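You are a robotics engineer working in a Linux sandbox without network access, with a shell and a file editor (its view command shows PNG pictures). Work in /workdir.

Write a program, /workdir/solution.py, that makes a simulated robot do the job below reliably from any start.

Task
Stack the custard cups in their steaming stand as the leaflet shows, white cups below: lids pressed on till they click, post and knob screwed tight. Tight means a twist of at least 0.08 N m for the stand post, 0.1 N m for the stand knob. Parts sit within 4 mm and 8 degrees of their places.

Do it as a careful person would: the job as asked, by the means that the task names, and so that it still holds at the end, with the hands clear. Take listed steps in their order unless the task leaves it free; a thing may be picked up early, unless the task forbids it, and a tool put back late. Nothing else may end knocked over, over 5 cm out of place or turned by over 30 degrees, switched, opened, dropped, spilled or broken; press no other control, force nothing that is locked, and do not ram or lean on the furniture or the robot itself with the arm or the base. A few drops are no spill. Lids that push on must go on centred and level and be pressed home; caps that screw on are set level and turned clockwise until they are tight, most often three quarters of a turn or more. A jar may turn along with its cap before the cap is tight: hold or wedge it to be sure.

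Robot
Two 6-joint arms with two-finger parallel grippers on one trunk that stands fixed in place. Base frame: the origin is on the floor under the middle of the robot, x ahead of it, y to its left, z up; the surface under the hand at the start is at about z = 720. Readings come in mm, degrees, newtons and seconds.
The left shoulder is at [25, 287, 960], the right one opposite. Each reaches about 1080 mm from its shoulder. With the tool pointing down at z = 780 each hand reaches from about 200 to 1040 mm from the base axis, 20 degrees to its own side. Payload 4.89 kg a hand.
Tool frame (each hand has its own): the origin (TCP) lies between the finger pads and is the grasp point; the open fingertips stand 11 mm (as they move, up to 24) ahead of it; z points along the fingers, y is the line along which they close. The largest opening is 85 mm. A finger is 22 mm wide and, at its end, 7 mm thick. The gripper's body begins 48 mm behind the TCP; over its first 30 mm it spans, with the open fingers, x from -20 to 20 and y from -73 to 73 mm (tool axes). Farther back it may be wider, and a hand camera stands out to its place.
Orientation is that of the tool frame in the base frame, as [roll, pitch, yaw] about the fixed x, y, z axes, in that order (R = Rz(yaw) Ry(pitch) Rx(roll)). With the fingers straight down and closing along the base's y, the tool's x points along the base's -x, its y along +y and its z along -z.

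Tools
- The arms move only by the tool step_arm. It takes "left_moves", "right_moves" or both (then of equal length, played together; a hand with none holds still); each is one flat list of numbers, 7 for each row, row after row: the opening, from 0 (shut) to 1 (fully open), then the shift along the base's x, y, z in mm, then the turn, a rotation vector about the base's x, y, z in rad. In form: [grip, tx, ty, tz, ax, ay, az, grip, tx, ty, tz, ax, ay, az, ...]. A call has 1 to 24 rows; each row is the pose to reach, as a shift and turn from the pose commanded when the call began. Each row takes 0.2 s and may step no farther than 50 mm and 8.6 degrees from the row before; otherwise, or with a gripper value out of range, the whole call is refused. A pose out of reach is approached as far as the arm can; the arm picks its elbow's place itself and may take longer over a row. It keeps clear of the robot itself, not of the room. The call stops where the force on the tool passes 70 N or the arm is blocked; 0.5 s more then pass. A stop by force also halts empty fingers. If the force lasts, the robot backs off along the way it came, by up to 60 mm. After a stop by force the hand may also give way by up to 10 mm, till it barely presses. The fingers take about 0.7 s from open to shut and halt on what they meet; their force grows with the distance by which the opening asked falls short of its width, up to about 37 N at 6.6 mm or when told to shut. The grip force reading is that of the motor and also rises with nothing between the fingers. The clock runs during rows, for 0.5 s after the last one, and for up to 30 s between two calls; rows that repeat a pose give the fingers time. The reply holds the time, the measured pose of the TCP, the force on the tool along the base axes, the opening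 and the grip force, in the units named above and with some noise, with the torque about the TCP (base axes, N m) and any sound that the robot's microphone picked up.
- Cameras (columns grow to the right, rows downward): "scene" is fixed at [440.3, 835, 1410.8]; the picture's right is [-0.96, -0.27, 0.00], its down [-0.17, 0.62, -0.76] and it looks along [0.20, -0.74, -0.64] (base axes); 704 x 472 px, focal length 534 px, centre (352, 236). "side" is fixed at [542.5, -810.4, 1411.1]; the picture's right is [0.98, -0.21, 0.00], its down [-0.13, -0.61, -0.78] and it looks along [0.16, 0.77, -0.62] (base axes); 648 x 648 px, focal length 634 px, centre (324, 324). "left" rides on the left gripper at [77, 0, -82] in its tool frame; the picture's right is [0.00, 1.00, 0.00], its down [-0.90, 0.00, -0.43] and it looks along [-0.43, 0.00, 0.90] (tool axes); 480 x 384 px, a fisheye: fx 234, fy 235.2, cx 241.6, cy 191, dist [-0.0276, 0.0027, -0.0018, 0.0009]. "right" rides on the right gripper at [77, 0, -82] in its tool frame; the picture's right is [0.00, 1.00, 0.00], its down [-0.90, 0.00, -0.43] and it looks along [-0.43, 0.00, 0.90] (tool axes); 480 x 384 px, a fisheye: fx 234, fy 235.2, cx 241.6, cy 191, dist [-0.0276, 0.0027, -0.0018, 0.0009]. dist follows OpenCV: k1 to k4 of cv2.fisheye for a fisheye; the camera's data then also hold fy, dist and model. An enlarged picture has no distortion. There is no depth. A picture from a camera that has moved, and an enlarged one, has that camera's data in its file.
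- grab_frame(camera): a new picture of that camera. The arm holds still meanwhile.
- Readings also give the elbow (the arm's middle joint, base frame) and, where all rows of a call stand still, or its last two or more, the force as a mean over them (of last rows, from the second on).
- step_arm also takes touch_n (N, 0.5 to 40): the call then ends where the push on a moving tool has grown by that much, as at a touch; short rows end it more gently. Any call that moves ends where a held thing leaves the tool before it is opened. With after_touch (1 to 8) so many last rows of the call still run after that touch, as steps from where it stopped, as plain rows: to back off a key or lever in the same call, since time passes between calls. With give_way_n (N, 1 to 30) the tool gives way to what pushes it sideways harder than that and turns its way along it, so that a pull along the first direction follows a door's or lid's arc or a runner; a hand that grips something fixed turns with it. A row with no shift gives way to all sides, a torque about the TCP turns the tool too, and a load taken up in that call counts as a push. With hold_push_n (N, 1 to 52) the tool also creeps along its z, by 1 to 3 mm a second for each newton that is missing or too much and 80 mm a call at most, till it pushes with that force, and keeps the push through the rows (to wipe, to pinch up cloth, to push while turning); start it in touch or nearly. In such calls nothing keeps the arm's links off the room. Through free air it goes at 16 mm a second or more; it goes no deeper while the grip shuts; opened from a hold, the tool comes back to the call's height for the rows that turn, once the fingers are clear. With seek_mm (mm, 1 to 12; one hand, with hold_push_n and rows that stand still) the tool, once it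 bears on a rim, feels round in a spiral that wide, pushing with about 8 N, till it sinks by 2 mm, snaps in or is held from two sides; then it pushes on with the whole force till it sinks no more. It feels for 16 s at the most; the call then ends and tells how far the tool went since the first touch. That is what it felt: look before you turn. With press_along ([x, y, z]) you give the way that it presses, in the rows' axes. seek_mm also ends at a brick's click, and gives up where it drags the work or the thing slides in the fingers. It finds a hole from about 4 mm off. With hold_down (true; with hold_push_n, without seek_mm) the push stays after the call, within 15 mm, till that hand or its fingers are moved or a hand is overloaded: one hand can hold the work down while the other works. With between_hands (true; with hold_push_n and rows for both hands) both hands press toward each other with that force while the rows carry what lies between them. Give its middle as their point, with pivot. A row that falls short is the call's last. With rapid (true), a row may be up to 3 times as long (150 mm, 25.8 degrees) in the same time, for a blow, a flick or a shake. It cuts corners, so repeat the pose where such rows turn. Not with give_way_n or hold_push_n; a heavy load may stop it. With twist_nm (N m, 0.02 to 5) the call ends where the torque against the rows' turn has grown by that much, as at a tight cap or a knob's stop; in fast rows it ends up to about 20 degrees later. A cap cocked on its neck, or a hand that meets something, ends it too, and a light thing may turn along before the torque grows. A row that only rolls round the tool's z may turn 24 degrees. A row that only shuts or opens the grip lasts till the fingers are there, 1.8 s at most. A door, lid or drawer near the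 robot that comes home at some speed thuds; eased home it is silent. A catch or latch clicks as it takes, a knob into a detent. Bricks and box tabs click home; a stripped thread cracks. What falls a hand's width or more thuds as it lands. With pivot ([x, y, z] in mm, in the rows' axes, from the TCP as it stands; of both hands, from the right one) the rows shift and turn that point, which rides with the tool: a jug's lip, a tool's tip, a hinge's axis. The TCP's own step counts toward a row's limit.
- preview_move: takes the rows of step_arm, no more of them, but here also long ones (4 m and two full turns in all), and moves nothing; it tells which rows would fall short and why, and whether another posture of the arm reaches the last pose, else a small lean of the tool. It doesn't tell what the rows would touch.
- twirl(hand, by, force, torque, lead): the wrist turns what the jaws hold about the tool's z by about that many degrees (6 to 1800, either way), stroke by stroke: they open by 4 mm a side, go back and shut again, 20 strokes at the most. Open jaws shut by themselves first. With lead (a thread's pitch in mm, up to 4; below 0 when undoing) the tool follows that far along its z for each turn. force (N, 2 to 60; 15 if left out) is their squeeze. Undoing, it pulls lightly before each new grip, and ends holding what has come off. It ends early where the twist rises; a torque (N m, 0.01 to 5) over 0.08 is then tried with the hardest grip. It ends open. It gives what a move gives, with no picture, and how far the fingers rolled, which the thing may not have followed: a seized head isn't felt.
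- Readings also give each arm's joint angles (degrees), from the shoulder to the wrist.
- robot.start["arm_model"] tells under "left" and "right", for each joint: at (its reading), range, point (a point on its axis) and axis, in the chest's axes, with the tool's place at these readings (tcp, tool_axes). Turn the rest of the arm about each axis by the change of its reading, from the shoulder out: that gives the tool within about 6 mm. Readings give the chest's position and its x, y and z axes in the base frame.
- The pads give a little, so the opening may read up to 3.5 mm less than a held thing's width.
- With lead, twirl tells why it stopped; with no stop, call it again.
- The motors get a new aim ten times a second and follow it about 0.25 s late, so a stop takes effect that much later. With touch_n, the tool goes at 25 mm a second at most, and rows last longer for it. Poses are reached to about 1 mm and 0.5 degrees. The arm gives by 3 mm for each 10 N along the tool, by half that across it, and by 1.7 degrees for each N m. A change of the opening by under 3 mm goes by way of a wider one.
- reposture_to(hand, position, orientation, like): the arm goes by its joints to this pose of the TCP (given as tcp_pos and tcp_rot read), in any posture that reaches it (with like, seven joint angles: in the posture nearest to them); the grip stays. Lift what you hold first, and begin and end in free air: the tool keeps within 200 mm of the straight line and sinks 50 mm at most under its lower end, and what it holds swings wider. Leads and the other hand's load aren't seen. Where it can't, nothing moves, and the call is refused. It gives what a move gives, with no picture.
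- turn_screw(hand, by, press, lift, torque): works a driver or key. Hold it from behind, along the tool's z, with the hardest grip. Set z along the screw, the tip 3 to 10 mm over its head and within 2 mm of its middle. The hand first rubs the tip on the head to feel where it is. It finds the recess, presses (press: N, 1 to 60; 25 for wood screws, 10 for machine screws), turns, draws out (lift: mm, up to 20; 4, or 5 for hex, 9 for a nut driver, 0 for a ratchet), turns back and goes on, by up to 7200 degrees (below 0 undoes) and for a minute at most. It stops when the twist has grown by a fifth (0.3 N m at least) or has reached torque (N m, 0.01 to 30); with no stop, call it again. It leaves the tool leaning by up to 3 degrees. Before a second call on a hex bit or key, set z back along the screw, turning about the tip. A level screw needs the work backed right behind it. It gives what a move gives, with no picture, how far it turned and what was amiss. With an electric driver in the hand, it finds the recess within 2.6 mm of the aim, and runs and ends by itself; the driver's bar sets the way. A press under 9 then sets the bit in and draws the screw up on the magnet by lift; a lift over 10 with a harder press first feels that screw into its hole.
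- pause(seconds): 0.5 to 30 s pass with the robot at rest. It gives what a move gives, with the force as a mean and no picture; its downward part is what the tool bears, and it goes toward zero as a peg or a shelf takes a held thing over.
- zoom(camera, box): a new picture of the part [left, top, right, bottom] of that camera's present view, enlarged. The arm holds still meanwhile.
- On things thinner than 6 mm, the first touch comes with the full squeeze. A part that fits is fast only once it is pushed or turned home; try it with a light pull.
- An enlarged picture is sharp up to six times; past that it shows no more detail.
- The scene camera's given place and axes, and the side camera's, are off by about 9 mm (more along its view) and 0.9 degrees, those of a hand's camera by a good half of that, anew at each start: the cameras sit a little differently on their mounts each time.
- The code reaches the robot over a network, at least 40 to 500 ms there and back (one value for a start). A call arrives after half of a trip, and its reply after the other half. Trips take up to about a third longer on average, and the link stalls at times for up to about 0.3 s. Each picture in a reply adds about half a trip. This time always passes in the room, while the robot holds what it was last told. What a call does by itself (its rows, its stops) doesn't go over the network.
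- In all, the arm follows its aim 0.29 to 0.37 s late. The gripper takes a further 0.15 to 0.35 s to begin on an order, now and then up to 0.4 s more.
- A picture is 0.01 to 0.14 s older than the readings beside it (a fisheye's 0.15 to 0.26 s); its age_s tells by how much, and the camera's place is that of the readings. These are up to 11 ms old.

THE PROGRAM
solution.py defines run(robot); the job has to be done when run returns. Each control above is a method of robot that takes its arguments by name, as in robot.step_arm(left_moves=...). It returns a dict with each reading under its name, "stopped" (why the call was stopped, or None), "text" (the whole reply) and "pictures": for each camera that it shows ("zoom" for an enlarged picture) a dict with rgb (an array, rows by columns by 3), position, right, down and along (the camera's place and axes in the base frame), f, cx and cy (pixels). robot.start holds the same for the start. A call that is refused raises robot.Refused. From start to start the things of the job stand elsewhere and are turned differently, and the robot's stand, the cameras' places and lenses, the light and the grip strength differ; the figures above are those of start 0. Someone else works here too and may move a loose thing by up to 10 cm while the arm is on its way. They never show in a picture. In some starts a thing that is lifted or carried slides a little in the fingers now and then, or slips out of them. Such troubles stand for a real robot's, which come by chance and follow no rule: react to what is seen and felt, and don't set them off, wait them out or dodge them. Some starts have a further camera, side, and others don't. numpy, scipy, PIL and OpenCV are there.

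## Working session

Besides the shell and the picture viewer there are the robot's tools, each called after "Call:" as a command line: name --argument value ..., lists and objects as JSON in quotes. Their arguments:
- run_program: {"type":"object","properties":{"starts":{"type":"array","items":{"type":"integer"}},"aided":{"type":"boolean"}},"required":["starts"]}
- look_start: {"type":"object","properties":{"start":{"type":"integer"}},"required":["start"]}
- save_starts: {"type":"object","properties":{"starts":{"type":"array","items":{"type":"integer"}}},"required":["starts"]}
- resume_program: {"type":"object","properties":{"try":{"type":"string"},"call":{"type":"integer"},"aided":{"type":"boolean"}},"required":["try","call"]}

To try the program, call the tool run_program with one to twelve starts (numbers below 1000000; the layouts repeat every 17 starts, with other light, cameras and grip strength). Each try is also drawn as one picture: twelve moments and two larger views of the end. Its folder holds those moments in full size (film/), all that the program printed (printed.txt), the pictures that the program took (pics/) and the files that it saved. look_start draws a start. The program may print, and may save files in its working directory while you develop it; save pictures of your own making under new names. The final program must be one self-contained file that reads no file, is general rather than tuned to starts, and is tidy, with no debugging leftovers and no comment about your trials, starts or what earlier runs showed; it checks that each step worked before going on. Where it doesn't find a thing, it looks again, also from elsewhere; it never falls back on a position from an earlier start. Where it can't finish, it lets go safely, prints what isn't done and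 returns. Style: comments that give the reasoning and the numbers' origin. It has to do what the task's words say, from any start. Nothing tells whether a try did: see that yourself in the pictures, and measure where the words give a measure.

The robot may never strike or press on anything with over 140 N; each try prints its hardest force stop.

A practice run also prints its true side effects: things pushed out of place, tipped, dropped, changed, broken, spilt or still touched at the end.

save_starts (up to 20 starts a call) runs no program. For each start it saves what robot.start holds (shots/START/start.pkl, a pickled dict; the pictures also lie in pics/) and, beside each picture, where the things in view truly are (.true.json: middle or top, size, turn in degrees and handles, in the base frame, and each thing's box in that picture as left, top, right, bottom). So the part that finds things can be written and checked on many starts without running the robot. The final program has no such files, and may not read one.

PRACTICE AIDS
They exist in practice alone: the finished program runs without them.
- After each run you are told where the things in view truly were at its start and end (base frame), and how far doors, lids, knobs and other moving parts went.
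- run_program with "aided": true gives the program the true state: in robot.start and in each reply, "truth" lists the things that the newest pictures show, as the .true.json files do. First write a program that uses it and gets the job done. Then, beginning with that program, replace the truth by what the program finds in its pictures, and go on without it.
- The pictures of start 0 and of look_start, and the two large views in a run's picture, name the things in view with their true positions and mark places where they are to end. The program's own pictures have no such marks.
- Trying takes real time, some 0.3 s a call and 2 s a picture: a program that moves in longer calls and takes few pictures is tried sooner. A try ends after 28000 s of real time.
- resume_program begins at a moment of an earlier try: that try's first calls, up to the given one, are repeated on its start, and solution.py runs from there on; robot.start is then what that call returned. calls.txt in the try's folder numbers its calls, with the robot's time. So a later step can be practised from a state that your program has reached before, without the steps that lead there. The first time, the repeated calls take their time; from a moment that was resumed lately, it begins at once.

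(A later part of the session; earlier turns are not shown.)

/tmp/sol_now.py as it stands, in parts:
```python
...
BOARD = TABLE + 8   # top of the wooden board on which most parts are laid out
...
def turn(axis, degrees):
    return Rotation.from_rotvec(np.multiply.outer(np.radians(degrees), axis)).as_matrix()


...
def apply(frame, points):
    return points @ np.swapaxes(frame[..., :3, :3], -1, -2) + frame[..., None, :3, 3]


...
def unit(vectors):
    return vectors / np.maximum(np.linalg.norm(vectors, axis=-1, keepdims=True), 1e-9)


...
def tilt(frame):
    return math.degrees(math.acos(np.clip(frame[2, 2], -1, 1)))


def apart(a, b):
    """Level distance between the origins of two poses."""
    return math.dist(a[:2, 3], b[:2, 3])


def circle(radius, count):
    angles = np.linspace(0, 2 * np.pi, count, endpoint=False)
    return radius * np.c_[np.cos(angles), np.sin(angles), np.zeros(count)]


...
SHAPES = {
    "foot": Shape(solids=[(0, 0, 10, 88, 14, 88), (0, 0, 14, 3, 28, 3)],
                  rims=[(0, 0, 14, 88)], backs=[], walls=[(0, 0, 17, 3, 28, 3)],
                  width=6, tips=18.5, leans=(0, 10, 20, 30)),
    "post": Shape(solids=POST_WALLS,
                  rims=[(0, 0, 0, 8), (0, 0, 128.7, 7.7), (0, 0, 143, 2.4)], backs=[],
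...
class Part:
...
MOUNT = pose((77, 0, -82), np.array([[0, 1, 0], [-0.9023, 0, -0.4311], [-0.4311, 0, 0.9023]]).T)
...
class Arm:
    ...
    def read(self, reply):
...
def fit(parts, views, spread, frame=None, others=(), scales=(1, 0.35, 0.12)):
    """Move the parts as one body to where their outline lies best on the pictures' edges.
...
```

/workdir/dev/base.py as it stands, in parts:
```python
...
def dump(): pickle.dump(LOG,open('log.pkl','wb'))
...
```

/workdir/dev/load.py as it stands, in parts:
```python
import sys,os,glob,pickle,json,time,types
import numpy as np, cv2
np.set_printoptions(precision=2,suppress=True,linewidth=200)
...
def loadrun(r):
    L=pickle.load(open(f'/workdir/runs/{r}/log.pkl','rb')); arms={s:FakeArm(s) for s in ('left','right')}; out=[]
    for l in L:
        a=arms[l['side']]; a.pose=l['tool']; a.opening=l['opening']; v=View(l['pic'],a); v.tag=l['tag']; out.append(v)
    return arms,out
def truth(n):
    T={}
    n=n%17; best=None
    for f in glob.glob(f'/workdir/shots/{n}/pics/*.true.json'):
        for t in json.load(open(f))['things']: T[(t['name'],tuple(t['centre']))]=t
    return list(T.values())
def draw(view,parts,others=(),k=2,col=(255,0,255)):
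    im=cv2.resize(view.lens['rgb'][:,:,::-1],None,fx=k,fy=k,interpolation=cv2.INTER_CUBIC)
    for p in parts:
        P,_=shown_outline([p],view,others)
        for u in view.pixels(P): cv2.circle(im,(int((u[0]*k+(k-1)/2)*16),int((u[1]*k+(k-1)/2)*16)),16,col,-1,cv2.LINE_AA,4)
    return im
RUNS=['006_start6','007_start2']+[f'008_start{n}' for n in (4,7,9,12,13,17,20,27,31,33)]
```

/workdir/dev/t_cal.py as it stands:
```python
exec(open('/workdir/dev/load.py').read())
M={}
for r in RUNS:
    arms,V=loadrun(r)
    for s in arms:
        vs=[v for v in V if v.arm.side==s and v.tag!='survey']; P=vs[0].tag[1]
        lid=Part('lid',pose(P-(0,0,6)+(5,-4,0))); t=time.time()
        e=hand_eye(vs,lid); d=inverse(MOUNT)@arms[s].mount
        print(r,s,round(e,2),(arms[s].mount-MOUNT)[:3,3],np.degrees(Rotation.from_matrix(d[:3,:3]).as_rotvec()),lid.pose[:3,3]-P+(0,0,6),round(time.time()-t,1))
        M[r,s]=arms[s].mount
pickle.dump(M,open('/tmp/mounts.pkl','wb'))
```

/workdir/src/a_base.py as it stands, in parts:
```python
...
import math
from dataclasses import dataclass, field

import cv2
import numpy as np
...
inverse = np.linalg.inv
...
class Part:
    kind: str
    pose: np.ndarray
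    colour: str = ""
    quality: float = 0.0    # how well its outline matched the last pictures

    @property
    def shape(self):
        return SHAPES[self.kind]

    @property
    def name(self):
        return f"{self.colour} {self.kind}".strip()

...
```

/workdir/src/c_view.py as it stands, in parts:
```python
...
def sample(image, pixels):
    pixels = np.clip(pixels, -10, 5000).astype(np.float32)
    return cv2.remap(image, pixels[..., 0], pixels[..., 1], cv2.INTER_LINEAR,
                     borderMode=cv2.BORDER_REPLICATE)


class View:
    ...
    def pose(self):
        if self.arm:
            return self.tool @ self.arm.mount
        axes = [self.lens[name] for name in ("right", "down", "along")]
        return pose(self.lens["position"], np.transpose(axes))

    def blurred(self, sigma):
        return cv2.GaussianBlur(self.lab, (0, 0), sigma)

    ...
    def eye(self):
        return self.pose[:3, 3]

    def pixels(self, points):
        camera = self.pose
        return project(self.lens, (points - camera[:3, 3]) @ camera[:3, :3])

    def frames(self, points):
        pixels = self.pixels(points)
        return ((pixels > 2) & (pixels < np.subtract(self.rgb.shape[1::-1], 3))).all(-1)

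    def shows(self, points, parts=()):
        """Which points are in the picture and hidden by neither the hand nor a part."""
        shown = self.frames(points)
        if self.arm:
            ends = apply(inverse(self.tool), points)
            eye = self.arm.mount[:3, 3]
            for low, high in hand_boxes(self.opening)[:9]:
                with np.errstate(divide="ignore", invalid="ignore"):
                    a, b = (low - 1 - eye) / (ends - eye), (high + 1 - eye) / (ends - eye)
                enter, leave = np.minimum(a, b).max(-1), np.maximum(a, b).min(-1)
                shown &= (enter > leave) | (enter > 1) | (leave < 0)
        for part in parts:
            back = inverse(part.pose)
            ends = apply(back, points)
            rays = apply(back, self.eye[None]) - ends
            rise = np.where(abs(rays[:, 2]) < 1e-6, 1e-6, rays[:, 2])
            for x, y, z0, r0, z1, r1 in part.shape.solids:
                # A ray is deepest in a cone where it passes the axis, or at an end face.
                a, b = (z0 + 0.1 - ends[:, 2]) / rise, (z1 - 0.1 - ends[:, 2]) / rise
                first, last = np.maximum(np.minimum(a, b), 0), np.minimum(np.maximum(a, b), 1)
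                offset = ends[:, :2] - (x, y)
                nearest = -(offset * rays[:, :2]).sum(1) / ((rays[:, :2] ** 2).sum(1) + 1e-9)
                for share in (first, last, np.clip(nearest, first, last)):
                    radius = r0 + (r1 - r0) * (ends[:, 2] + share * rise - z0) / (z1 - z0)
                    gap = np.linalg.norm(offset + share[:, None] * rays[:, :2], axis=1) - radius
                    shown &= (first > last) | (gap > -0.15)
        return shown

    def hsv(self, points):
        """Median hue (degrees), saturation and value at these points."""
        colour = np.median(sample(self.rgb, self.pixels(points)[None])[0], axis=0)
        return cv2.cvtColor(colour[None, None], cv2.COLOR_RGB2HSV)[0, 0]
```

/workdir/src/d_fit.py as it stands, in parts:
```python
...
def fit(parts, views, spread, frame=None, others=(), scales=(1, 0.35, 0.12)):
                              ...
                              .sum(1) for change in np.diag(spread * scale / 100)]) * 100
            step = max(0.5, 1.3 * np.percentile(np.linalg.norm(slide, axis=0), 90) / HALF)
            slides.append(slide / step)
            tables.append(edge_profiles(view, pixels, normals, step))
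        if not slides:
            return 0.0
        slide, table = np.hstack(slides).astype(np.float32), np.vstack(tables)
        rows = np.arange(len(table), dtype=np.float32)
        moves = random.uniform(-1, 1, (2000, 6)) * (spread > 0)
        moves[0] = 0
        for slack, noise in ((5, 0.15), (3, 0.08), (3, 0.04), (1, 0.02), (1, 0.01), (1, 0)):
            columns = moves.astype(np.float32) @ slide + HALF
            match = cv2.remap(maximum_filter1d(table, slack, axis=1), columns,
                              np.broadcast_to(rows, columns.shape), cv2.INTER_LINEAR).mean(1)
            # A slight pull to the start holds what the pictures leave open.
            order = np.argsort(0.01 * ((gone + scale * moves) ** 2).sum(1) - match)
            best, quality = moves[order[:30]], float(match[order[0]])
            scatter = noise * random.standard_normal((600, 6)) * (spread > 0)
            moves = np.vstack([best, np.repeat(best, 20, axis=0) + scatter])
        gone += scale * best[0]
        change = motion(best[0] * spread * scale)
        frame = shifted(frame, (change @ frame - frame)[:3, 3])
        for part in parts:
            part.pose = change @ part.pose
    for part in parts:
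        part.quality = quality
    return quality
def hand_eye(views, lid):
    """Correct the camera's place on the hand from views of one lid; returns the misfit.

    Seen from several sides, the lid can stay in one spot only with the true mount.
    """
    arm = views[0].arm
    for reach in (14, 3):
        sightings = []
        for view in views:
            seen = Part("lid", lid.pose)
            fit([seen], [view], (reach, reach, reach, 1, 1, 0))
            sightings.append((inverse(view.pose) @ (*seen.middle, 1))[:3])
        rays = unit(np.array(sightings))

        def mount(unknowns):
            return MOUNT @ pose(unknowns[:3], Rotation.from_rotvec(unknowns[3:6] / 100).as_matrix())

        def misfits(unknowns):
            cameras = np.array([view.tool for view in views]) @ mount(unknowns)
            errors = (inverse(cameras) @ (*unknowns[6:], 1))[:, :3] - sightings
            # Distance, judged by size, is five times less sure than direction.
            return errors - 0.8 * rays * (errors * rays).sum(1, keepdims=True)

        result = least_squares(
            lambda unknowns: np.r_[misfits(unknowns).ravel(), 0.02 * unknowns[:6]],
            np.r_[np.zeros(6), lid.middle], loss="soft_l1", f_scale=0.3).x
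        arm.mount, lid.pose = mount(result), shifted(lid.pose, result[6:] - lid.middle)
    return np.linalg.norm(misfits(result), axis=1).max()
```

```bash
cd /workdir; python - <<'E'
p='/workdir/src/d_fit.py'; s=open(p).read()
s=s.replace('''            return MOUNT @ pose(unknowns[:3], Rotation.from_rotvec(unknowns[3:6] / 100).as_matrix())''','''            twist = Rotation.from_rotvec(unknowns[3:6], degrees=True)
            return MOUNT @ pose(unknowns[:3], twist.as_matrix())''')
s=s.replace('''        result = least_squares(
            lambda unknowns: np.r_[misfits(unknowns).ravel(), 0.02 * unknowns[:6]],''','''        # The task puts the mount within about 5 mm and half a degree; a sighting is good to 0.12 mm.
        prior = 0.12 / np.repeat((5, 0.5), 3)
        result = least_squares(
            lambda unknowns: np.r_[misfits(unknowns).ravel(), prior * unknowns[:6]],''')
open(p,'w').write(s)
E
python dev/t_cal.py
cat > /tmp/c.py <<'E'
exec(open('/workdir/dev/load.py').read())
arms,V=loadrun('008_start33')
vs=[v for v in V if v.arm.side=='right']
ims=[cv2.resize(v.lens['rgb'][:,:,::-1],(240,240)) for v in vs]
cv2.imwrite('/tmp/m.png',np.hstack(ims))
E
python /tmp/c.py; cat runs/008_start33/calls.txt | cut -c1-150 | head -20
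```

```text
006_start6 left 0.2 [-4.42  2.13  4.12] [ 0.38 -0.03 -0.16] [-0.05 -0.01  1.69] 0.4
006_start6 right 0.23 [ 5.85  0.6  -3.76] [-0.2  -0.03  0.04] [ 0.19 -0.04  0.73] 0.4
007_start2 left 0.13 [-1.4  -2.13 -6.15] [ 0.27 -0.2  -0.19] [-0.03  0.09  0.33] 0.4
007_start2 right 0.13 [-4.13 -0.62  6.94] [ 0.1  -0.12 -0.03] [0.23 0.12 0.64] 0.4
008_start4 left 0.41 [-1.63 -1.77 -3.84] [-0.43  0.26  0.08] [ 0.1  -0.09  0.03] 0.5
008_start4 right 0.37 [-7.1  -1.06  2.77] [-0.16 -0.06  0.19] [ 0.11 -0.08  0.82] 0.5
008_start7 left 0.23 [-0.18 -3.47 -5.8 ] [0.1  0.77 0.45] [-0.17 -0.55  0.02] 0.5
008_start7 right 0.19 [8.47 3.3  0.36] [-0.26 -0.27 -0.34] [-0.04 -0.4   0.13] 0.4
008_start9 left 0.18 [ 1.3  -1.69  5.92] [-0.33  0.33  0.2 ] [ 0.5  -0.46  0.23] 0.4
008_start9 right 0.29 [-1.36  4.24 -0.39] [-0.09  0.28 -0.07] [-0.45 -0.07  0.4 ] 0.4
008_start12 left 0.24 [-3.76  0.36 11.94] [-0.38  0.18  0.29] [0.04 0.24 0.53] 0.5
008_start12 right 0.32 [-6.75  0.96  4.45] [0.12 0.23 0.24] [ 0.16  0.16 -0.03] 0.5
008_start13 left 0.22 [ 7.66 -0.75 -5.08] [-0.27 -0.16  0.05] [-0.01  0.2   0.72] 0.4
008_start13 right 0.25 [-3.07  6.18  5.57] [ 0.2   0.05 -0.09] [-0.05  0.26  0.68] 0.5
008_start17 left 0.3 [-1.12  0.77 -1.03] [-0.03  0.16  0.17] [-0.06 -0.44  0.18] 0.4
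008_start17 right 0.2 [1.15 1.51 6.01] [-0.14 -0.14 -0.08] [ 0.53 -0.48  0.6 ] 0.5
008_start20 left 0.14 [-1.35  0.29  2.24] [-0.25 -0.2  -0.19] [-0.16 -0.32  0.68] 0.5
008_start20 right 0.21 [ 0.3   0.55 -1.95] [0.56 0.29 0.06] [-0.25 -0.18  0.43] 0.5
008_start27 left 0.17 [ 3.5  -4.3  -7.53] [ 0.36  0.22 -0.02] [-0.01 -0.1   0.52] 0.5
008_start27 right 0.18 [3.88 1.1  0.61] [ 0.21 -0.05 -0.13] [-0.04  0.07  1.33] 0.5
008_start31 left 0.26 [-0.8   0.9  -6.32] [-0.39 -0.17 -0.14] [0.02 0.37 0.87] 0.5
008_start31 right 0.23 [-2.01  0.08 -6.58] [-0.13 -0.21 -0.1 ] [0.01 0.12 0.43] 0.5
008_start33 left 0.19 [  5.83   2.65 -11.25] [-0.33 -0.17 -0.17] [-0.16  0.06  0.44] 0.6
008_start33 right 1.23 [-1.19  4.2  -8.37] [ 2.   -0.13  0.  ] [-5.3   1.35  5.27] 0.6
1 3.4 s step_arm
2 6.0 s step_arm
3 9.3 s step_arm
4 9.6 s zoom
5 12.8 s step_arm
6 13.0 s zoom
7 16.1 s step_arm
8 16.3 s zoom
9 18.9 s step_arm
10 19.2 s zoom
11 23.0 s step_arm
12 23.2 s zoom
13 25.4 s step_arm
14 25.7 s zoom
15 30.9 s step_arm
16 31.2 s zoom
17 33.4 s step_arm
18 33.6 s zoom
19 37.0 s step_arm
20 40.0 s step_arm
```

View /tmp/m.png

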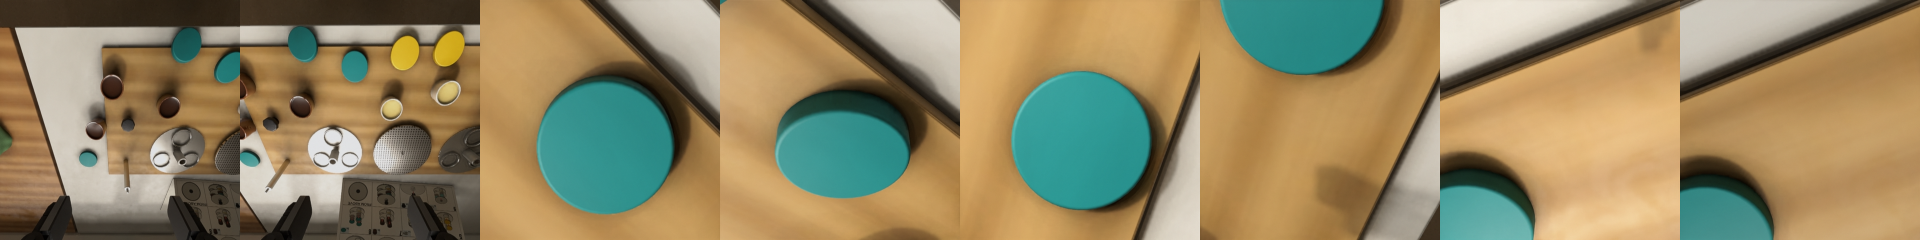

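```bash
cd /workdir; cat > /tmp/c.py <<'E'
exec(open('/workdir/dev/load.py').read())
L=pickle.load(open('/workdir/runs/004_start0/log.pkl','rb'))
ims=[]
for l in L:
    z=l if isinstance(l,dict) else l[1]
    tag=z.get('tag') if isinstance(l,dict) else l[0]
    if 'knob' in str(tag) : ims.append(cv2.resize(z['rgb'][:,:,::-1],(320,320)))
print(len(ims),L[0].keys() if isinstance(L[0],dict) else '')
rows=[np.hstack((ims+[np.zeros_like(ims[0])]*6)[:6])]
ims=[]
for r in RUNS:
    arms,V=loadrun(r); v=V[0]; ims.append(cv2.resize(v.lens['rgb'][60:400,60:400,::-1],(320,320)))
rows+= [np.hstack(ims[:6]),np.hstack(ims[6:])]
cv2.imwrite('/tmp/m.png',np.vstack(rows))
E
python /tmp/c.py
```

```text
3 dict_keys(['position', 'right', 'down', 'along', 'f', 'cx', 'cy', 'age_s', 'rgb', 'tag', 'side', 'tcp', 'rot', 'cmd', 'joints', 'keys'])
```

View /tmp/m.png

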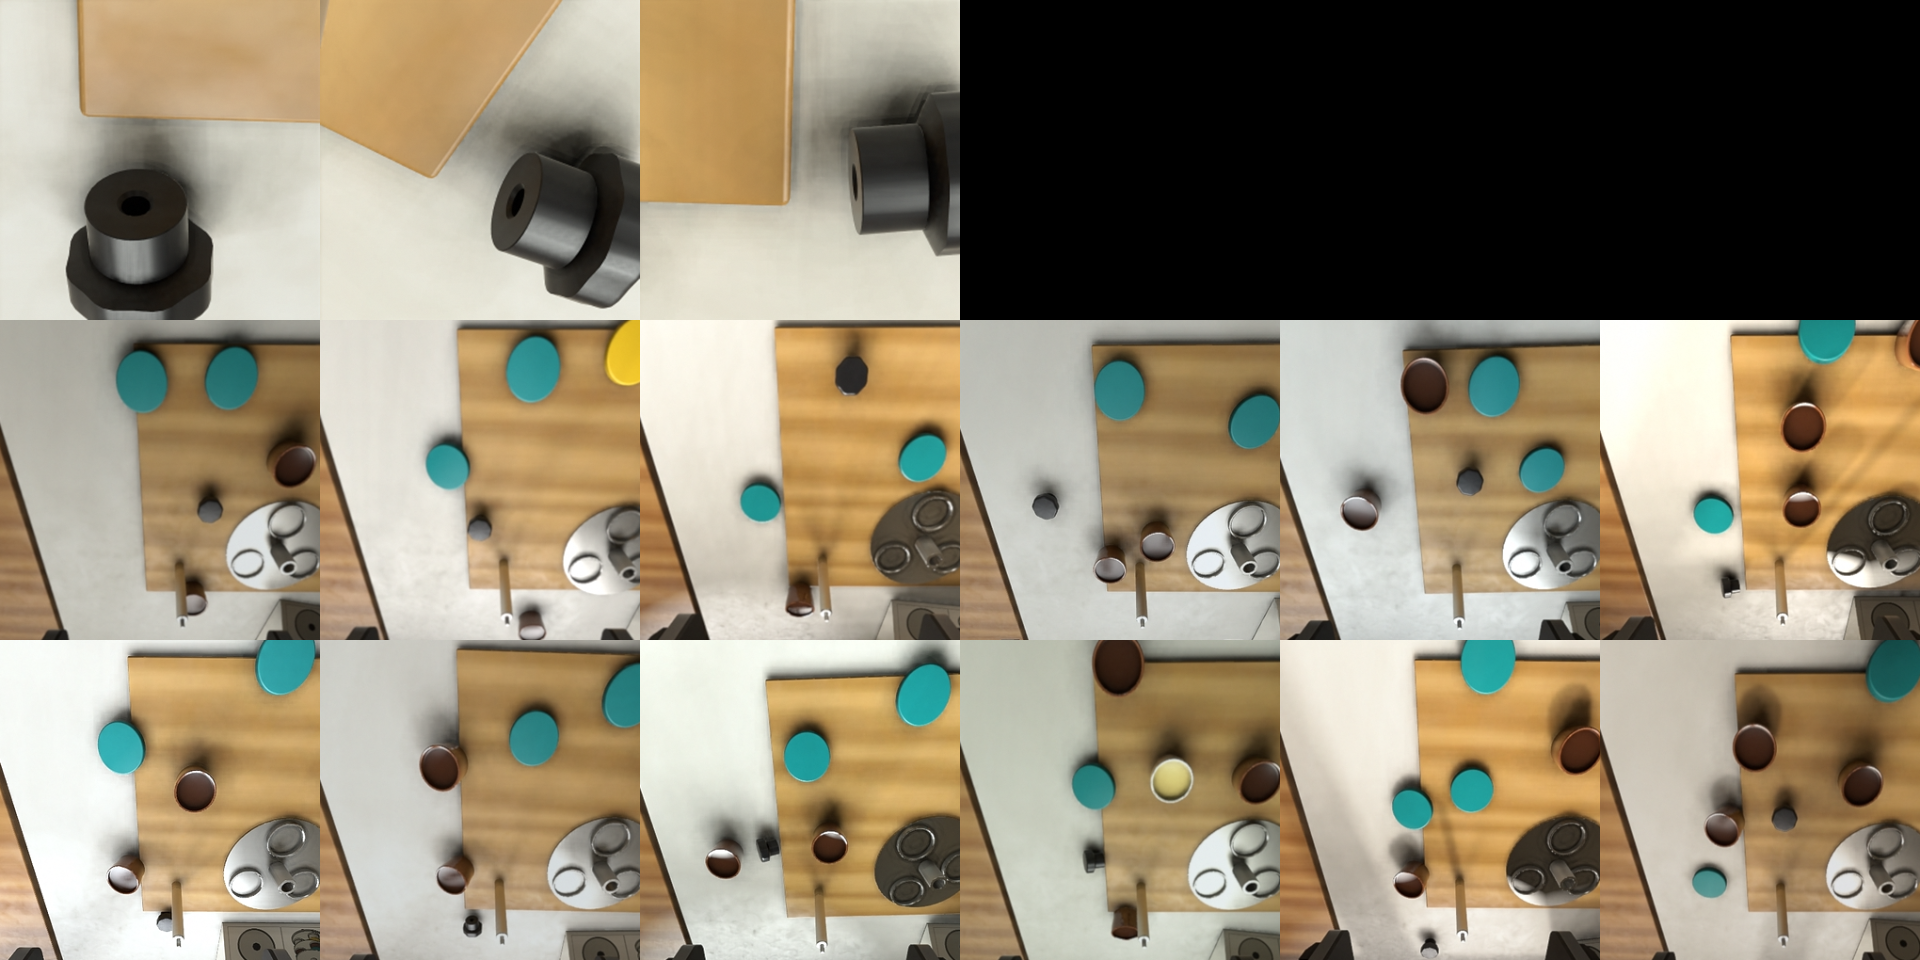

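```bash
cd /workdir; cat > src/e_find.py <<'E'


# ------------------------------------------------------------- finding parts

CELL = 2.0      # mm per cell of the table maps
CELLS = np.stack(np.meshgrid(np.arange(170, 1170, CELL), np.arange(-700, 840, CELL)), -1)
MATCH = 0.22    # least match of an outline that counts as a sighting
KIT = {"foot": 1, "tier": 2, "cover": 1, "post": 1, "cup": 6, "lid": 6, "knob": 1}


def level_map(view, height):
    """The picture laid out on a level plane, and where it covers that plane."""
    points = np.dstack([CELLS, np.full(CELLS.shape[:2], height)]).astype(np.float32)
    return sample(view.blurred(0.7), view.pixels(points)), view.frames(points)


def edge_map(view, height):
    """Edges on a level plane as complex numbers: twice their angle, strength up to 1."""
    image, covered = level_map(view, height)
    slope = (cv2.Sobel(image, -1, 1, 0) + 1j * cv2.Sobel(image, -1, 0, 1)) / 8
    doubled = (slope ** 2).sum(-1)
    return doubled / (abs(doubled) + 4) * covered


def ring_kernel(radius, width):
    reach = int((radius + 2 * width) / CELL) + 1
    rows, columns = np.mgrid[-reach:reach + 1, -reach:reach + 1] * CELL
    weights = np.exp(-((np.hypot(rows, columns) - radius) / width) ** 2)
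    return weights / weights.sum() * np.exp(2j * np.arctan2(rows, columns))


def likeness(view, kind):
    """For each cell, how much it looks as if a part of this kind were there."""
    shape = SHAPES[kind]
    if kind == "knob":      # it may lie any way round, but it is dark and has no colour
        image, _ = level_map(view, BOARD + 18)
        paleness = np.log(image[..., 0] + np.hypot(image[..., 1], image[..., 2]) + 10)
        return cv2.medianBlur(np.uint8(paleness * 45), 35) / 45 - cv2.blur(paleness, (11, 11))
    if kind == "post":      # its two sides run straight away from the camera
        away = unit(CELLS - view.eye[:2])
        across = np.dstack([-away[..., 1], away[..., 0]])
        heights = np.linspace(10, shape.walls[0][4] - 5, 8)
        sides = sum(edge_map(view, BOARD + z) for z in heights) / len(heights)
        sides = np.float32((sides * (across @ (1, -1j)) ** 2).real)
        return np.minimum(*(sample(sides, (CELLS + side * across - CELLS[0, 0]) / CELL)
                            for side in (-shape.radius, shape.radius)))
    rims = [rim for rim in shape.backs or shape.rims if rim[:2] == (0, 0)]
    total = 0
    for _, _, z, radius in rims:
        edges, kernel = edge_map(view, BOARD + z), ring_kernel(radius, 2)
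        total += (cv2.filter2D(edges.real, -1, kernel.real)
                  + cv2.filter2D(edges.imag, -1, kernel.imag))
    return total / len(rims)


def likely_spots(views, kind):
    total, covers = 0, 0.5
    for view in views:
        covered = level_map(view, BOARD + SHAPES[kind].height / 2)[1]
        total += maximum_filter(likeness(view, kind), 3) * covered
        covers += covered
    score = cv2.GaussianBlur(total / covers, (0, 0), 1)
    peaks = score == maximum_filter(score, 21)
    return CELLS[peaks][np.argsort(-score[peaks])[:KIT[kind] + 4]]


def attitudes(part):
    """Poses from which to try a fit: a fit finds turns of about 20 degrees by itself."""
    middle, height = part.middle, part.shape.height
    turns = [np.eye(3)]
    if part.kind == "tier":
        turns = turn(Z, np.arange(0, 120, 15))
    elif part.kind == "knob":
        turns += list(turn(Z, np.arange(0, 360, 36)) @ turn(Y, 90))
    return [pose(middle - rotation[:, 2] * height / 2, rotation) for rotation in turns]


def locate(part, views, reach, others=(), anew=False):
    """Fit a loose part within `reach` of where it is thought to be; returns the match."""
    # Small parts may rest on the board's 8 mm edge, and so lean by up to 20 degrees.
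    lean = {"cup": 16, "lid": 14, "knob": 18, "cover": 6, "tier": 4}.get(part.kind, 1)
    spin = {"tier": 9, "knob": 18}.get(part.kind, 0)
    others = [other for other in others if other is not part]
    if anew:
        trials = [Part(part.kind, start) for start in attitudes(part)]
        for trial in trials:
            fit([trial], views, (reach, reach, 7, lean, lean, spin), others=others, scales=(1, 0.3))
        part.pose = max(trials, key=lambda trial: trial.quality).pose
        reach, lean, spin = reach / 2, lean / 2, spin / 2
    return fit([part], views, (reach, reach, min(reach, 7), lean, lean, spin), others=others)


def colour_of(part, views):
    """The colour of a lid or cup, told by the lid's top or the custard; else empty."""
    if part.kind not in ("lid", "cup"):
        return ""
    points = apply(part.pose, circle(10, 12) + (0, 0, min(part.shape.height, 35)))
    return np.median([view.hsv(points) for view in views if view.frames(points).all()], axis=0)


def overlap(a, b):
    return apart(pose(a.middle), pose(b.middle)) < a.shape.radius + b.shape.radius - 8


def find_parts(views, known=()):
    """All parts of the kit that the pictures show, other than the known ones."""
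    found = list(known)
    for kinds in (("lid", "cup", "foot", "tier", "cover"), ("post",), ("knob",)):
        trials = [Part(kind, pose((*spot, BOARD))) for kind in kinds
                  for spot in likely_spots(views, kind)]
        trials = [trial for trial in trials if not any(overlap(trial, part) for part in found)]
        for trial in trials:
            # Until they are calibrated the two hands' cameras disagree, so each fit uses one.
            showing = [view for view in views if view.frames(trial.middle)]
            if showing:
                arm = min(showing, key=lambda view: apart(view.pose, trial.pose)).arm
                locate(trial, [view for view in showing if view.arm is arm], 8, found, anew=True)
                trial.colour = colour_of(trial, showing)
        for trial in sorted(trials, key=lambda trial: -trial.quality):
            wanted = sum(part.kind == trial.kind for part in found) < KIT[trial.kind]
            ok = wanted and trial.quality > MATCH and not any(overlap(trial, part) for part in found)
            if ok:
                found.append(trial)
            DEBUG.append((ok, trial))
    return found[len(known):]
DEBUG=[]
E
cat > dev/t_find.py <<'E'
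exec(open('/workdir/dev/load.py').read())
M=pickle.load(open('/tmp/mounts.pkl','rb'))
NM={'stand foot':'foot','cup tier':'tier','vanilla custard cup':'cup','chocolate custard cup':'cup','drip cover':'cover','stand post':'post','cup lid':'lid'}
cal=sys.argv[1]=='cal'
for r in [RUNS[int(i)] for i in sys.argv[2:]] or RUNS:
    arms,V=loadrun(r); V=[v for v in V if v.tag=='survey']
    if cal:
        for s in arms: arms[s].mount=M[r,s]
    t=time.time(); DEBUG.clear(); F=find_parts(V); T=truth(int(r.split('start')[1]))
    print('==',r,len(F),round(time.time()-t,1))
    out=[]
    for k in KIT:
        s=k+':'
        for ok,p in DEBUG:
            if p.kind!=k: continue
            c=[(np.linalg.norm(p.middle-t['centre']),t) for t in T if NM.get(t['name'])==k]
            d,t=min(c,key=lambda a:a[0]) if c else (99,None)
            if ok: s+=f" {p.quality:.2f}"+(f"({d:.0f},{tilt(p.pose)-t['tilt']:+.0f})" if d<20 else f"[{p.middle.round()},{tilt(p.pose):.0f}]")
            elif not s.endswith('x'): s+=f" {p.quality:.2f}{'!' if d<20 else ''}x"
        out.append(s)
    print(' | '.join(out))
    cv2.imwrite(f'/tmp/f_{r}.png',np.hstack([draw(v,F,F,k=1) for v in sorted(V,key=lambda v:v.eye[1])]))
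    pickle.dump([(p.kind,p.pose,p.colour,ok) for ok,p in DEBUG],open(f'/tmp/f_{r}.pkl','wb'))
E
(python dev/t_find.py cal 0 1 2 3 4 5 > /tmp/o1 2>&1 &  python dev/t_find.py cal 6 7 8 9 10 11 > /tmp/o2 2>&1; wait); cat /tmp/o1 /tmp/o2
```

```text
== 006_start6 18 43.2
foot: 0.44(2,+0) 0.34x | tier: 0.36(3,+1) 0.35(2,+1) 0.16x | cover: 0.31(1,+2) 0.30x | post: 0.34(4,+0) 0.19x | cup: 0.40(5,+10) 0.39(3,+1) 0.35x 0.35(1,+2) 0.35(3,+5) 0.34x 0.33(1,+3) 0.32x 0.32(3,+2) 0.30x | lid: 0.48(2,+2) 0.47(3,+3) 0.47(4,+6) 0.44[[ 305. -231.  732.],0] 0.43(2,-14) 0.42(1,+4) 0.35x | knob: 0.36[[ 453. -140.  744.],5] 0.09x
== 007_start2 18 41.3
foot: 0.38(2,+0) 0.31x | tier: 0.35(2,+1) 0.33(2,+1) 0.15x | cover: 0.32(2,+1) 0.28x | post: 0.36(2,+0) 0.17x | cup: 0.40(5,+1) 0.38x 0.36(2,+2) 0.35(2,+10) 0.34(9,+3) 0.34x 0.32(1,+0) 0.32(4,+6) 0.20x | lid: 0.45(5,+1) 0.44(3,+11) 0.44(2,+0) 0.42(2,+6) 0.42(3,+7) 0.41[[ 655. -305.  733.],3] 0.34x | knob: 0.38[[ 841. -367.  743.],8] 0.20x
== 008_start4 18 47.5
foot: 0.38(4,+0) 0.30x | tier: 0.30(4,+1) 0.26(2,+1) 0.13x | cover: 0.32(1,+2) 0.27x | post: 0.30(5,+0) 0.23x | cup: 0.37x 0.36(2,+1) 0.36(6,+6) 0.35(1,+2) 0.33(2,+4) 0.33(2,+9) 0.33(2,+2) 0.33x | lid: 0.46(2,+1) 0.45(3,+2) 0.45(4,+0) 0.44[[ 868. -326.  730.],21] 0.43(4,+14) 0.42(2,+7) 0.38x | knob: 0.39[[ 711. -205.  743.],2] 0.12x
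== 008_start7 18 46.5
foot: 0.43(1,+0) 0.32x | tier: 0.39(2,+1) 0.35(1,+1) 0.14x | cover: 0.34(2,+2) 0.31x | post: 0.42(1,+0) 0.15x | cup: 0.42(1,+0) 0.39(2,+0) 0.36(2,+8) 0.35x 0.34(2,+1) 0.34(2,+3) 0.33x 0.33(2,+3) 0.29x | lid: 0.48(4,+3) 0.48(5,+4) 0.45[[ 724. -258.  731.],1] 0.44(2,+1) 0.44(2,+2) 0.42(2,+1) 0.36x | knob: 0.48[[ 863. -367.  740.],21] 0.06x
== 008_start9 18 42.1
foot: 0.45(3,+0) 0.32x | tier: 0.38(1,+1) 0.37(1,+1) 0.16x | cover: 0.36(1,+1) 0.30x | post: 0.39(2,+0) 0.18x | cup: 0.38x 0.37(4,+11) 0.37(4,+2) 0.37(7,+1) 0.35(2,+2) 0.35(1,+2) 0.34(2,+2) 0.22x | lid: 0.49(4,+2) 0.48(5,+5) 0.46(3,+14) 0.43(3,+10) 0.43[[ 717. -131.  734.],2] 0.40(1,-10) 0.36x | knob: 0.40[[ 822. -155.  743.],4] 0.12x
== 008_start12 18 53.8
foot: 0.37(2,+0) 0.35x | tier: 0.31(2,+0) 0.27(1,+1) 0.15x | cover: 0.33(1,+1) 0.30x | post: 0.37(2,+0) 0.23x | cup: 0.40x 0.39(1,+2) 0.38x 0.36(2,+3) 0.35(0,+2) 0.35(6,+15) 0.33(1,+1) 0.33(1,+2) 0.22x | lid: 0.47(3,-12) 0.45(4,+19) 0.45(3,-13) 0.44(4,+14) 0.43(2,+3) 0.42[[ 615. -135.  731.],3] 0.40x | knob: 0.31[[ 954. -266.  738.],103]
== 008_start13 17 43.3
foot: 0.38(1,+0) 0.33x | tier: 0.38(2,+1) 0.37(1,+1) 0.16x | cover: 0.36(1,+1) 0.31x | post: 0.42(3,+0) 0.19x | cup: 0.39(1,+2) 0.39x 0.38(1,+0) 0.36(1,+0) 0.36x 0.34(1,+1) 0.34x 0.34(3,+2) 0.29x | lid: 0.47(4,+0) 0.47(3,+4) 0.45(1,+2) 0.44(2,+11) 0.43[[ 572. -220.  735.],1] 0.43(2,-8) 0.37x | knob: 0.42[[ 933. -345.  739.],10] 0.29x
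== 008_start17 17 48.3
foot: 0.39(2,+0) 0.33x | tier: 0.37(1,+1) 0.36(2,+1) 0.14x | cover: 0.35(1,+1) 0.30x | post: 0.39(3,+0) 0.22x | cup: 0.38(2,+0) 0.36(2,+2) 0.36(3,+9) 0.34x 0.33(2,+4) 0.32(7,-11) 0.23x | lid: 0.47(3,+3) 0.45(3,+14) 0.45(3,+16) 0.43(2,+1) 0.42(1,+2) 0.42[[ 647. -282.  733.],2] 0.40x | knob: 0.38[[ 947. -366.  741.],99] 0.30x
== 008_start20 18 46.1
foot: 0.45(2,+0) 0.35x | tier: 0.32(1,+1) 0.29(2,+1) 0.15x | cover: 0.36(1,+2) 0.29x | post: 0.38(2,+0) 0.28x | cup: 0.38(7,+3) 0.38(1,+2) 0.38(1,+1) 0.37(3,+1) 0.37x 0.35(1,+1) 0.35x 0.34(2,+3) 0.24x | lid: 0.49(4,+5) 0.46(3,-12) 0.45(1,+1) 0.45(2,+1) 0.43(1,+6) 0.43[[ 709. -282.  732.],5] 0.37x | knob: 0.35[[ 837. -342.  738.],74] 0.00x
== 008_start27 18 45.3
foot: 0.41(1,+0) 0.33x | tier: 0.37(1,+1) 0.36(1,+1) 0.17x | cover: 0.33(2,+2) 0.31x | post: 0.36(2,+0) 0.19x | cup: 0.38(3,+2) 0.38x 0.37(5,-2) 0.36(1,+1) 0.34(1,+3) 0.34(1,+0) 0.32(1,+1) 0.23x | lid: 0.47(4,+1) 0.46(5,+2) 0.44(3,+12) 0.44(4,+9) 0.42(1,+3) 0.41[[ 802. -248.  730.],5] 0.35x | knob: 0.32[[ 913. -256.  732.],17] 0.05x
== 008_start31 18 42.8
foot: 0.37(3,+0) 0.34x | tier: 0.34(1,+1) 0.32(1,+1) 0.16x | cover: 0.33(3,+1) 0.31x | post: 0.41(3,+0) 0.17x | cup: 0.43(3,+3) 0.40(1,+1) 0.39(1,+2) 0.38x 0.36(3,+5) 0.36x 0.36(2,+1) 0.35(2,+3) 0.24x | lid: 0.47(5,+6) 0.46(1,-13) 0.43[[ 570. -258.  736.],2] 0.43(2,-11) 0.42(1,+4) 0.40(2,-3) 0.36x | knob: 0.37[[1016. -334.  745.],10] 0.00x
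== 008_start33 18 51.6
foot: 0.40(9,+1) 0.31x | tier: 0.37(8,+1) 0.37(3,+2) 0.16x | cover: 0.32(3,+3) 0.30x | post: 0.36(9,+1) 0.21x | cup: 0.43(5,+4) 0.39(2,+3) 0.39x 0.35(6,+3) 0.35(5,+8) 0.35(11,+2) 0.35x 0.32(2,+3) 0.17x | lid: 0.49(4,+6) 0.47(8,+0) 0.45(3,+10) 0.43(5,+3) 0.43[[ 802. -298.  730.],20] 0.42(5,-12) 0.35x | knob: 0.46[[ 969. -400.  749.],34] 0.38x
```

```bash
cd /workdir; cat > /tmp/c.py <<'E'
exec(open('/workdir/dev/load.py').read())
M=pickle.load(open('/tmp/mounts.pkl','rb'))
from collections import defaultdict
S=defaultdict(list)
for r in RUNS:
    arms,V=loadrun(r); V=[v for v in V if v.tag=='survey']
    for s in arms: arms[s].mount=M[r,s]
    T=truth(int(r.split('start')[1]))
    for t in T:
        c=np.array(t['centre']); n=t['name']
        h={'cup lid':6,'stand foot':0,'drip cover':-6,'cup tier':-25}.get(n,14)
        for v in V:
            if 'post' in n: continue
            if h in (6,14):
                P=circle(10,12)+c+(0,0,h)
                if v.frames(P).all():
                    x=v.hsv(P); lab=np.median(sample(v.lab,v.pixels(P)[None])[0],0)
                    if n=='cup lid': n2='teal' if x[0]>100 else 'yellow'
                    else: n2=n
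                    S[n2].append(np.r_[x,lab])
            else:
                P=circle(60,300)+c+(0,0,h)
                if v.frames(P).all():
                    L=sample(v.lab,v.pixels(P)[None])[0,:,0]; 
                    S[n].append([np.median(abs(np.diff(L)))/ (L.mean()+10)*100,np.median(abs(np.diff(L)))])
for k,a in S.items():
    print(k,len(a)); print(np.percentile(a,[0,3,50,97,100],axis=0).T)
E
python /tmp/c.py
```

```text
stand foot 24
[[0.12 0.65 2.89 5.8  5.96]
 [0.13 0.69 2.14 3.52 3.87]]
cup tier 48
[[0.06 0.06 0.8  1.49 1.83]
 [0.06 0.07 0.47 0.72 0.78]]
vanilla custard cup 71
[[ 41.06  42.03  46.15  59.17  60.13]
 [  0.13   0.3    0.44   0.51   0.52]
 [  0.6    0.65   0.88   1.     1.  ]
 [ 56.87  61.54  79.9   97.98  99.07]
 [-15.02 -11.36  -3.12   2.31   4.11]
 [ 24.74  47.9   57.5   69.46  70.89]]
chocolate custard cup 69
[[  6.68   9.13  19.76  25.58 340.24]
 [  0.03   0.04   0.59   0.7    0.71]
 [  0.18   0.2    0.3    0.64   0.82]
 [ 11.9   13.61  22.42  65.07  81.32]
 [  2.33   2.67  14.58  33.4   35.68]
 [ -0.32   1.84  18.22  41.15  43.83]]
drip cover 15
[[0.36 0.36 0.44 0.53 0.54]
 [0.15 0.16 0.2  0.31 0.31]]
yellow 69
[[ 43.82  44.03  47.32  54.99  59.12]
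 [  0.65   0.71   0.81   0.9    0.91]
 [  0.62   0.64   0.85   1.     1.  ]
 [ 55.01  56.14  74.31  93.66  96.33]
 [-28.48 -18.61   0.74   8.52  10.74]
 [ 81.86  85.15 102.38 123.15 127.49]]
teal 38
[[175.89 176.54 178.8  182.64 182.71]
 [  0.54   0.59   0.71   0.79   0.8 ]
 [  0.33   0.34   0.56   0.83   0.93]
 [ 31.9   33.38  53.52  77.1   85.67]
 [-68.17 -60.16 -39.89 -30.27 -28.22]
 [-17.68 -16.18 -11.56  -6.16  -5.44]]
```

```bash
cd /workdir; python - <<'E'
p='/workdir/src/e_find.py'; s=open(p).read()
a=s.index('def level_map'); 
s=s[:a]+'''def level_map(view, height):
    """The picture laid out on a level plane, and where it covers that plane."""
    coarse = np.dstack([CELLS[::4, ::4] + 1.5 * CELL, np.full(CELLS[::4, ::4].shape[:2], height)])
    pixels = cv2.resize(view.pixels(coarse).astype(np.float32), None, fx=4, fy=4)
    return sample(view.blurred(0.7), pixels), view.holds(pixels)


def edge_map(view, height):
    """Edges on a level plane as complex numbers: twice their angle, strength up to 1."""
    image, covered = level_map(view, height)
    across, down = cv2.Sobel(image, -1, 1, 0, scale=1 / 8), cv2.Sobel(image, -1, 0, 1, scale=1 / 8)
    channels = np.ones(3, np.float32)
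    doubled = (across ** 2 - down ** 2) @ channels + 2j * ((across * down) @ channels)
    return doubled * (covered / (abs(doubled) + 4))


def ring_kernel(radius):
    reach = int(radius / CELL) + 3
    rows, columns = np.mgrid[-reach:reach + 1, -reach:reach + 1] * CELL
    weights = np.exp(-((np.hypot(rows, columns) - radius) / CELL) ** 2)
    return weights / weights.sum() * np.exp(2j * np.arctan2(rows, columns))


def likeness(view, kind):
    """For each cell, how much it looks as if a part of this kind stood there."""
    shape = SHAPES[kind]
    if kind == "knob":      # it may lie any way round, but it is dark and has no colour
        image, _ = level_map(view, BOARD + 18)
        paleness = np.log(image[..., 0] + np.hypot(image[..., 1], image[..., 2]) + 10)
        return cv2.medianBlur(np.uint8(paleness * 45), 35) / 45 - cv2.blur(paleness, (11, 11))
    if kind == "post":      # its two sides run straight away from the camera
        across = unit(CELLS - view.eye[:2])[..., ::-1] * (-1, 1)
        heights = np.linspace(10, shape.height - 20, 6)
        edges = sum(edge_map(view, BOARD + z) for z in heights) / len(heights)
        sides = np.float32((edges * (across @ (1, -1j)) ** 2).real)
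        return np.minimum(*(sample(sides, (CELLS + side * across - CELLS[0, 0]) / CELL)
                            for side in (-shape.radius, shape.radius)))
    rims = [rim for rim in shape.backs or shape.rims if rim[:2] == (0, 0)]
    total = 0
    for _, _, z, radius in rims:
        edges, kernel = edge_map(view, BOARD + z), ring_kernel(radius)
        total += (cv2.filter2D(edges.real, -1, kernel.real)
                  + cv2.filter2D(edges.imag, -1, kernel.imag))
    return total / len(rims)


def likely_spots(views, kind):
    """Places on the table that look like this kind of part, the best first."""
    total, covers = 0, 0.5
    for view in views:
        covered = level_map(view, BOARD + SHAPES[kind].height / 2)[1]
        total += maximum_filter(likeness(view, kind), 3) * covered
        covers += covered
    score = cv2.GaussianBlur(total / covers, (0, 0), 1)
    peaks = (score == maximum_filter(score, 21)) & (score > 0.02)
    return CELLS[peaks][np.argsort(-score[peaks])]


def locate(part, views, reach, others=(), anew=False):
    """Fit a loose part within `reach` of where it is thought to be; returns the match.

    With `anew` the way it lies is taken as unknown too.
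    """
    # Small parts may rest on the board's 8 mm edge, and so lean by up to 20 degrees.
    lean = {"cup": 16, "lid": 14, "knob": 18, "cover": 6, "tier": 4}.get(part.kind, 1)
    spin = {"tier": 11, "knob": 18}.get(part.kind, 0)
    spread = np.array([reach, reach, min(reach, 7), lean, lean, spin])
    others = [other for other in others if other is not part]
    if anew and spin:
        turns = (turn(Z, np.arange(0, 120, 20)) if part.kind == "tier"
                 else [np.eye(3), *turn(Z, np.arange(0, 360, 36)) @ turn(Y, 90)])
        trials = [Part(part.kind, pose(part.middle - rotation[:, 2] * part.shape.height / 2,
                                       rotation)) for rotation in turns]
        part.pose = max(trials, key=lambda trial: fit([trial], views, spread, others=others,
                                                      scales=(1, 0.3))).pose
        spread = spread / 2
    return fit([part], views, spread, others=others)


def finish_of(part, views):
    """What the part's top looks like; a cup is told by its custard."""
    if part.kind == "foot":     # its plate is pierced all over, so lightness jumps round a circle
        ring = apply(part.pose, circle(60, 300) + (0, 0, 14))
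        jumps = [np.median(abs(np.diff(sample(view.lab, view.pixels(ring)[None])[0, :, 0])))
                 for view in views]
        return "pierced" if max(jumps) > 1 else "plain"
    if part.kind not in ("lid", "cup"):
        return ""
    points = apply(part.pose, circle(10, 12) + (0, 0, min(part.shape.height, 35)))
    hue, saturation, _ = np.median([view.hsv(points) for view in views], axis=0)
    if 140 < hue < 220 and saturation > 0.35:
        return "teal"
    if 35 < hue < 75:           # the lids' saturation is over 0.65, vanilla's under 0.52
        return "yellow" if saturation > 0.58 else "white"
    return "brown"


def overlap(a, b):
    return apart(pose(a.middle), pose(b.middle)) < a.shape.radius + b.shape.radius - 10


def find_parts(views, known):
    """The parts of the kit that the pictures show, other than the known ones.

    The most telling shapes go first, since each part found rules out a place.
    """
    found = list(known)
    for kind, finishes in KIT.items():
        def wanted(finish):
            return finishes.count(finish) - sum(
                part.kind == kind and part.finish == finish for part in found)

        def free(trial):
            return not any(overlap(trial, part) for part in found)

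        missing = sum(wanted(finish) for finish in set(finishes))
        if not missing:
            continue
        trials = (Part(kind, pose((*spot, BOARD))) for spot in likely_spots(views, kind))
        trials = list(islice(filter(free, trials), missing + 2))
        for trial in trials:
            # Until they are calibrated the two hands' cameras disagree, so each fit uses one.
            showing = [view for view in views if view.frames(trial.middle)]
            if showing:
                arm = min(showing, key=lambda view: apart(view.pose, trial.pose)).arm
                locate(trial, [view for view in showing if view.arm is arm], 8, found,
                       anew=kind == "tier")
                trial.finish = finish_of(trial, showing)
        # From afar the knob's outline tells less than its darkness.
        if kind != "knob":
            trials.sort(key=lambda trial: -trial.quality)
        for trial in trials:
            ok = trial.quality > MATCH and wanted(trial.finish) > 0 and free(trial)
            if ok:
                found.append(trial)
            DEBUG.append((ok, trial))
    return found[len(known):]
DEBUG=[]
'''
s=s.replace('''KIT = {"foot": 1, "tier": 2, "cover": 1, "post": 1, "cup": 6, "lid": 6, "knob": 1}''','''KIT = {"lid": ["yellow", "teal"] * 3, "tier": ["", ""], "foot": ["pierced"], "cover": [""],
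       "cup": ["white", "brown"] * 3, "post": [""], "knob": [""]}''').replace("np.arange(-700, 840, CELL)","np.arange(-700, 836, CELL)")
open(p,'w').write(s)
p='/workdir/src/a_base.py'; s=open(p).read()
s=s.replace('colour: str','finish: str').replace('self.colour','self.finish').replace('from dataclasses import dataclass, field\n','from dataclasses import dataclass\nfrom itertools import islice\n')
open(p,'w').write(s)
p='/workdir/src/c_view.py'; s=open(p).read()
s=s.replace('''    def frames(self, points):
        pixels = self.pixels(points)
        return ((pixels > 2) & (pixels < np.subtract(self.rgb.shape[1::-1], 3))).all(-1)
''','''    def holds(self, pixels):
        (height, width, _), x, y = self.rgb.shape, pixels[..., 0], pixels[..., 1]
        return (x > 2) & (x < width - 3) & (y > 2) & (y < height - 3)

    def frames(self, points):
        return self.holds(self.pixels(points))
''')
s=s.replace('''        for part in parts:
            back = inverse(part.pose)
''','''        sights = unit(points - self.eye)
        for part in parts:
            toward = part.middle - self.eye
            size = math.hypot(part.shape.radius, part.shape.height / 2)
            if (sights @ toward).max() ** 2 < toward @ toward - size ** 2:
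                continue    # no line of sight comes near it
            back = inverse(part.pose)
''')
open(p,'w').write(s)
p='/workdir/src/d_fit.py'; s=open(p).read()
s=s.replace('(2000, 6)','(1500, 6)').replace('best, quality = moves[order[:30]]','best, quality = moves[order[:20]]').replace('(600, 6)','(300, 6)').replace('np.repeat(best, 20, axis=0)','np.repeat(best, 15, axis=0)')
open(p,'w').write(s)
E
sed -i 's/p.colour/p.finish/' dev/t_find.py; sed -i 's/^import numpy as np, cv2/os.environ["OPENBLAS_NUM_THREADS"]="1"\nimport numpy as np, cv2; cv2.setNumThreads(1)/' dev/load.py
(python dev/t_find.py raw 0 1 2 3 4 5 > /tmp/o1 2>&1 &  python dev/t_find.py raw 6 7 8 9 10 11 > /tmp/o2 2>&1; wait); cat /tmp/o1 /tmp/o2 | sed 's/\[\[ */[/g; s/\. */ /g; s/0 \([0-9][0-9]\)/.\1/g'; python -m cProfile -s tottime dev/t_find.py cal 3 | head -25 | cut -c1-150
```

```text
Traceback (most recent call last):
  File "/workdir/dev/t_find py", line 9, in <module>
    t=time time(); DEBUG clear(); F=find_parts(V); T=truth(int(r split('start')[1]))
                                    ~~~~~~~~~~^^^
TypeError: find_parts() missing 1 required positional argument: 'known'
Traceback (most recent call last):
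  File "/workdir/dev/t_find py", line 9, in <module>
    t=time time(); DEBUG clear(); F=find_parts(V); T=truth(int(r split('start')[1]))
                                    ~~~~~~~~~~^^^
TypeError: find_parts() missing 1 required positional argument: 'known'
         593286 function calls (576511 primitive calls) in 1.145 seconds

   Ordered by: internal time

   ncalls  tottime  percall  cumtime  percall filename:lineno(function)
       16    0.213    0.013    0.213    0.013 {cvtColor}
       16    0.080    0.005    0.300    0.019 sol_now.py:374(__init__)
      505    0.069    0.000    0.069    0.000 {built-in method marshal.loads}
    91/88    0.057    0.001    0.061    0.001 {built-in method _imp.create_dynamic}
    91/71    0.025    0.000    0.089    0.001 {built-in method _imp.exec_dynamic}
     1000    0.017    0.000    0.017    0.000 {built-in method _io.open_code}
     2651    0.017    0.000    0.017    0.000 {built-in method posix.stat}
  713/675    0.014    0.000    0.044    0.000 {built-in method builtins.__build_class__}
       40    0.014    0.000    0.014    0.000 {built-in method builtins.compile}
     1000    0.013    0.000    0.013    0.000 {method 'read' of '_io.BufferedReader' objects}
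66529/65214    0.012    0.000    0.012    0.000 {built-in method builtins.len}
      241    0.012    0.000    0.012    0.000 {built-in method builtins.eval}
  697/111    0.012    0.000    0.035    0.000 _parser.py:511(_parse)
     1059    0.011    0.000    0.049    0.000 <frozen importlib._bootstrap_external>:1621(find_spec)
      134    0.011    0.000    0.020    0.000 inspect.py:900(cleandoc)
     1825    0.010    0.000    0.011    0.000 {method 'sub' of 're.Pattern' objects}
      505    0.010    0.000    0.080    0.000 <frozen importlib._bootstrap_external>:779(_compile_bytecode)
     1656    0.010    0.000    0.022    0.000 _docscrape.py:168(_is_at_section)
     2182    0.010    0.000    0.027    0.000 _docscrape.py:67(read_to_condition)
     1108    0.010    0.000    0.010    0.000 {method 'findall' of 're.Pattern' objects}
```

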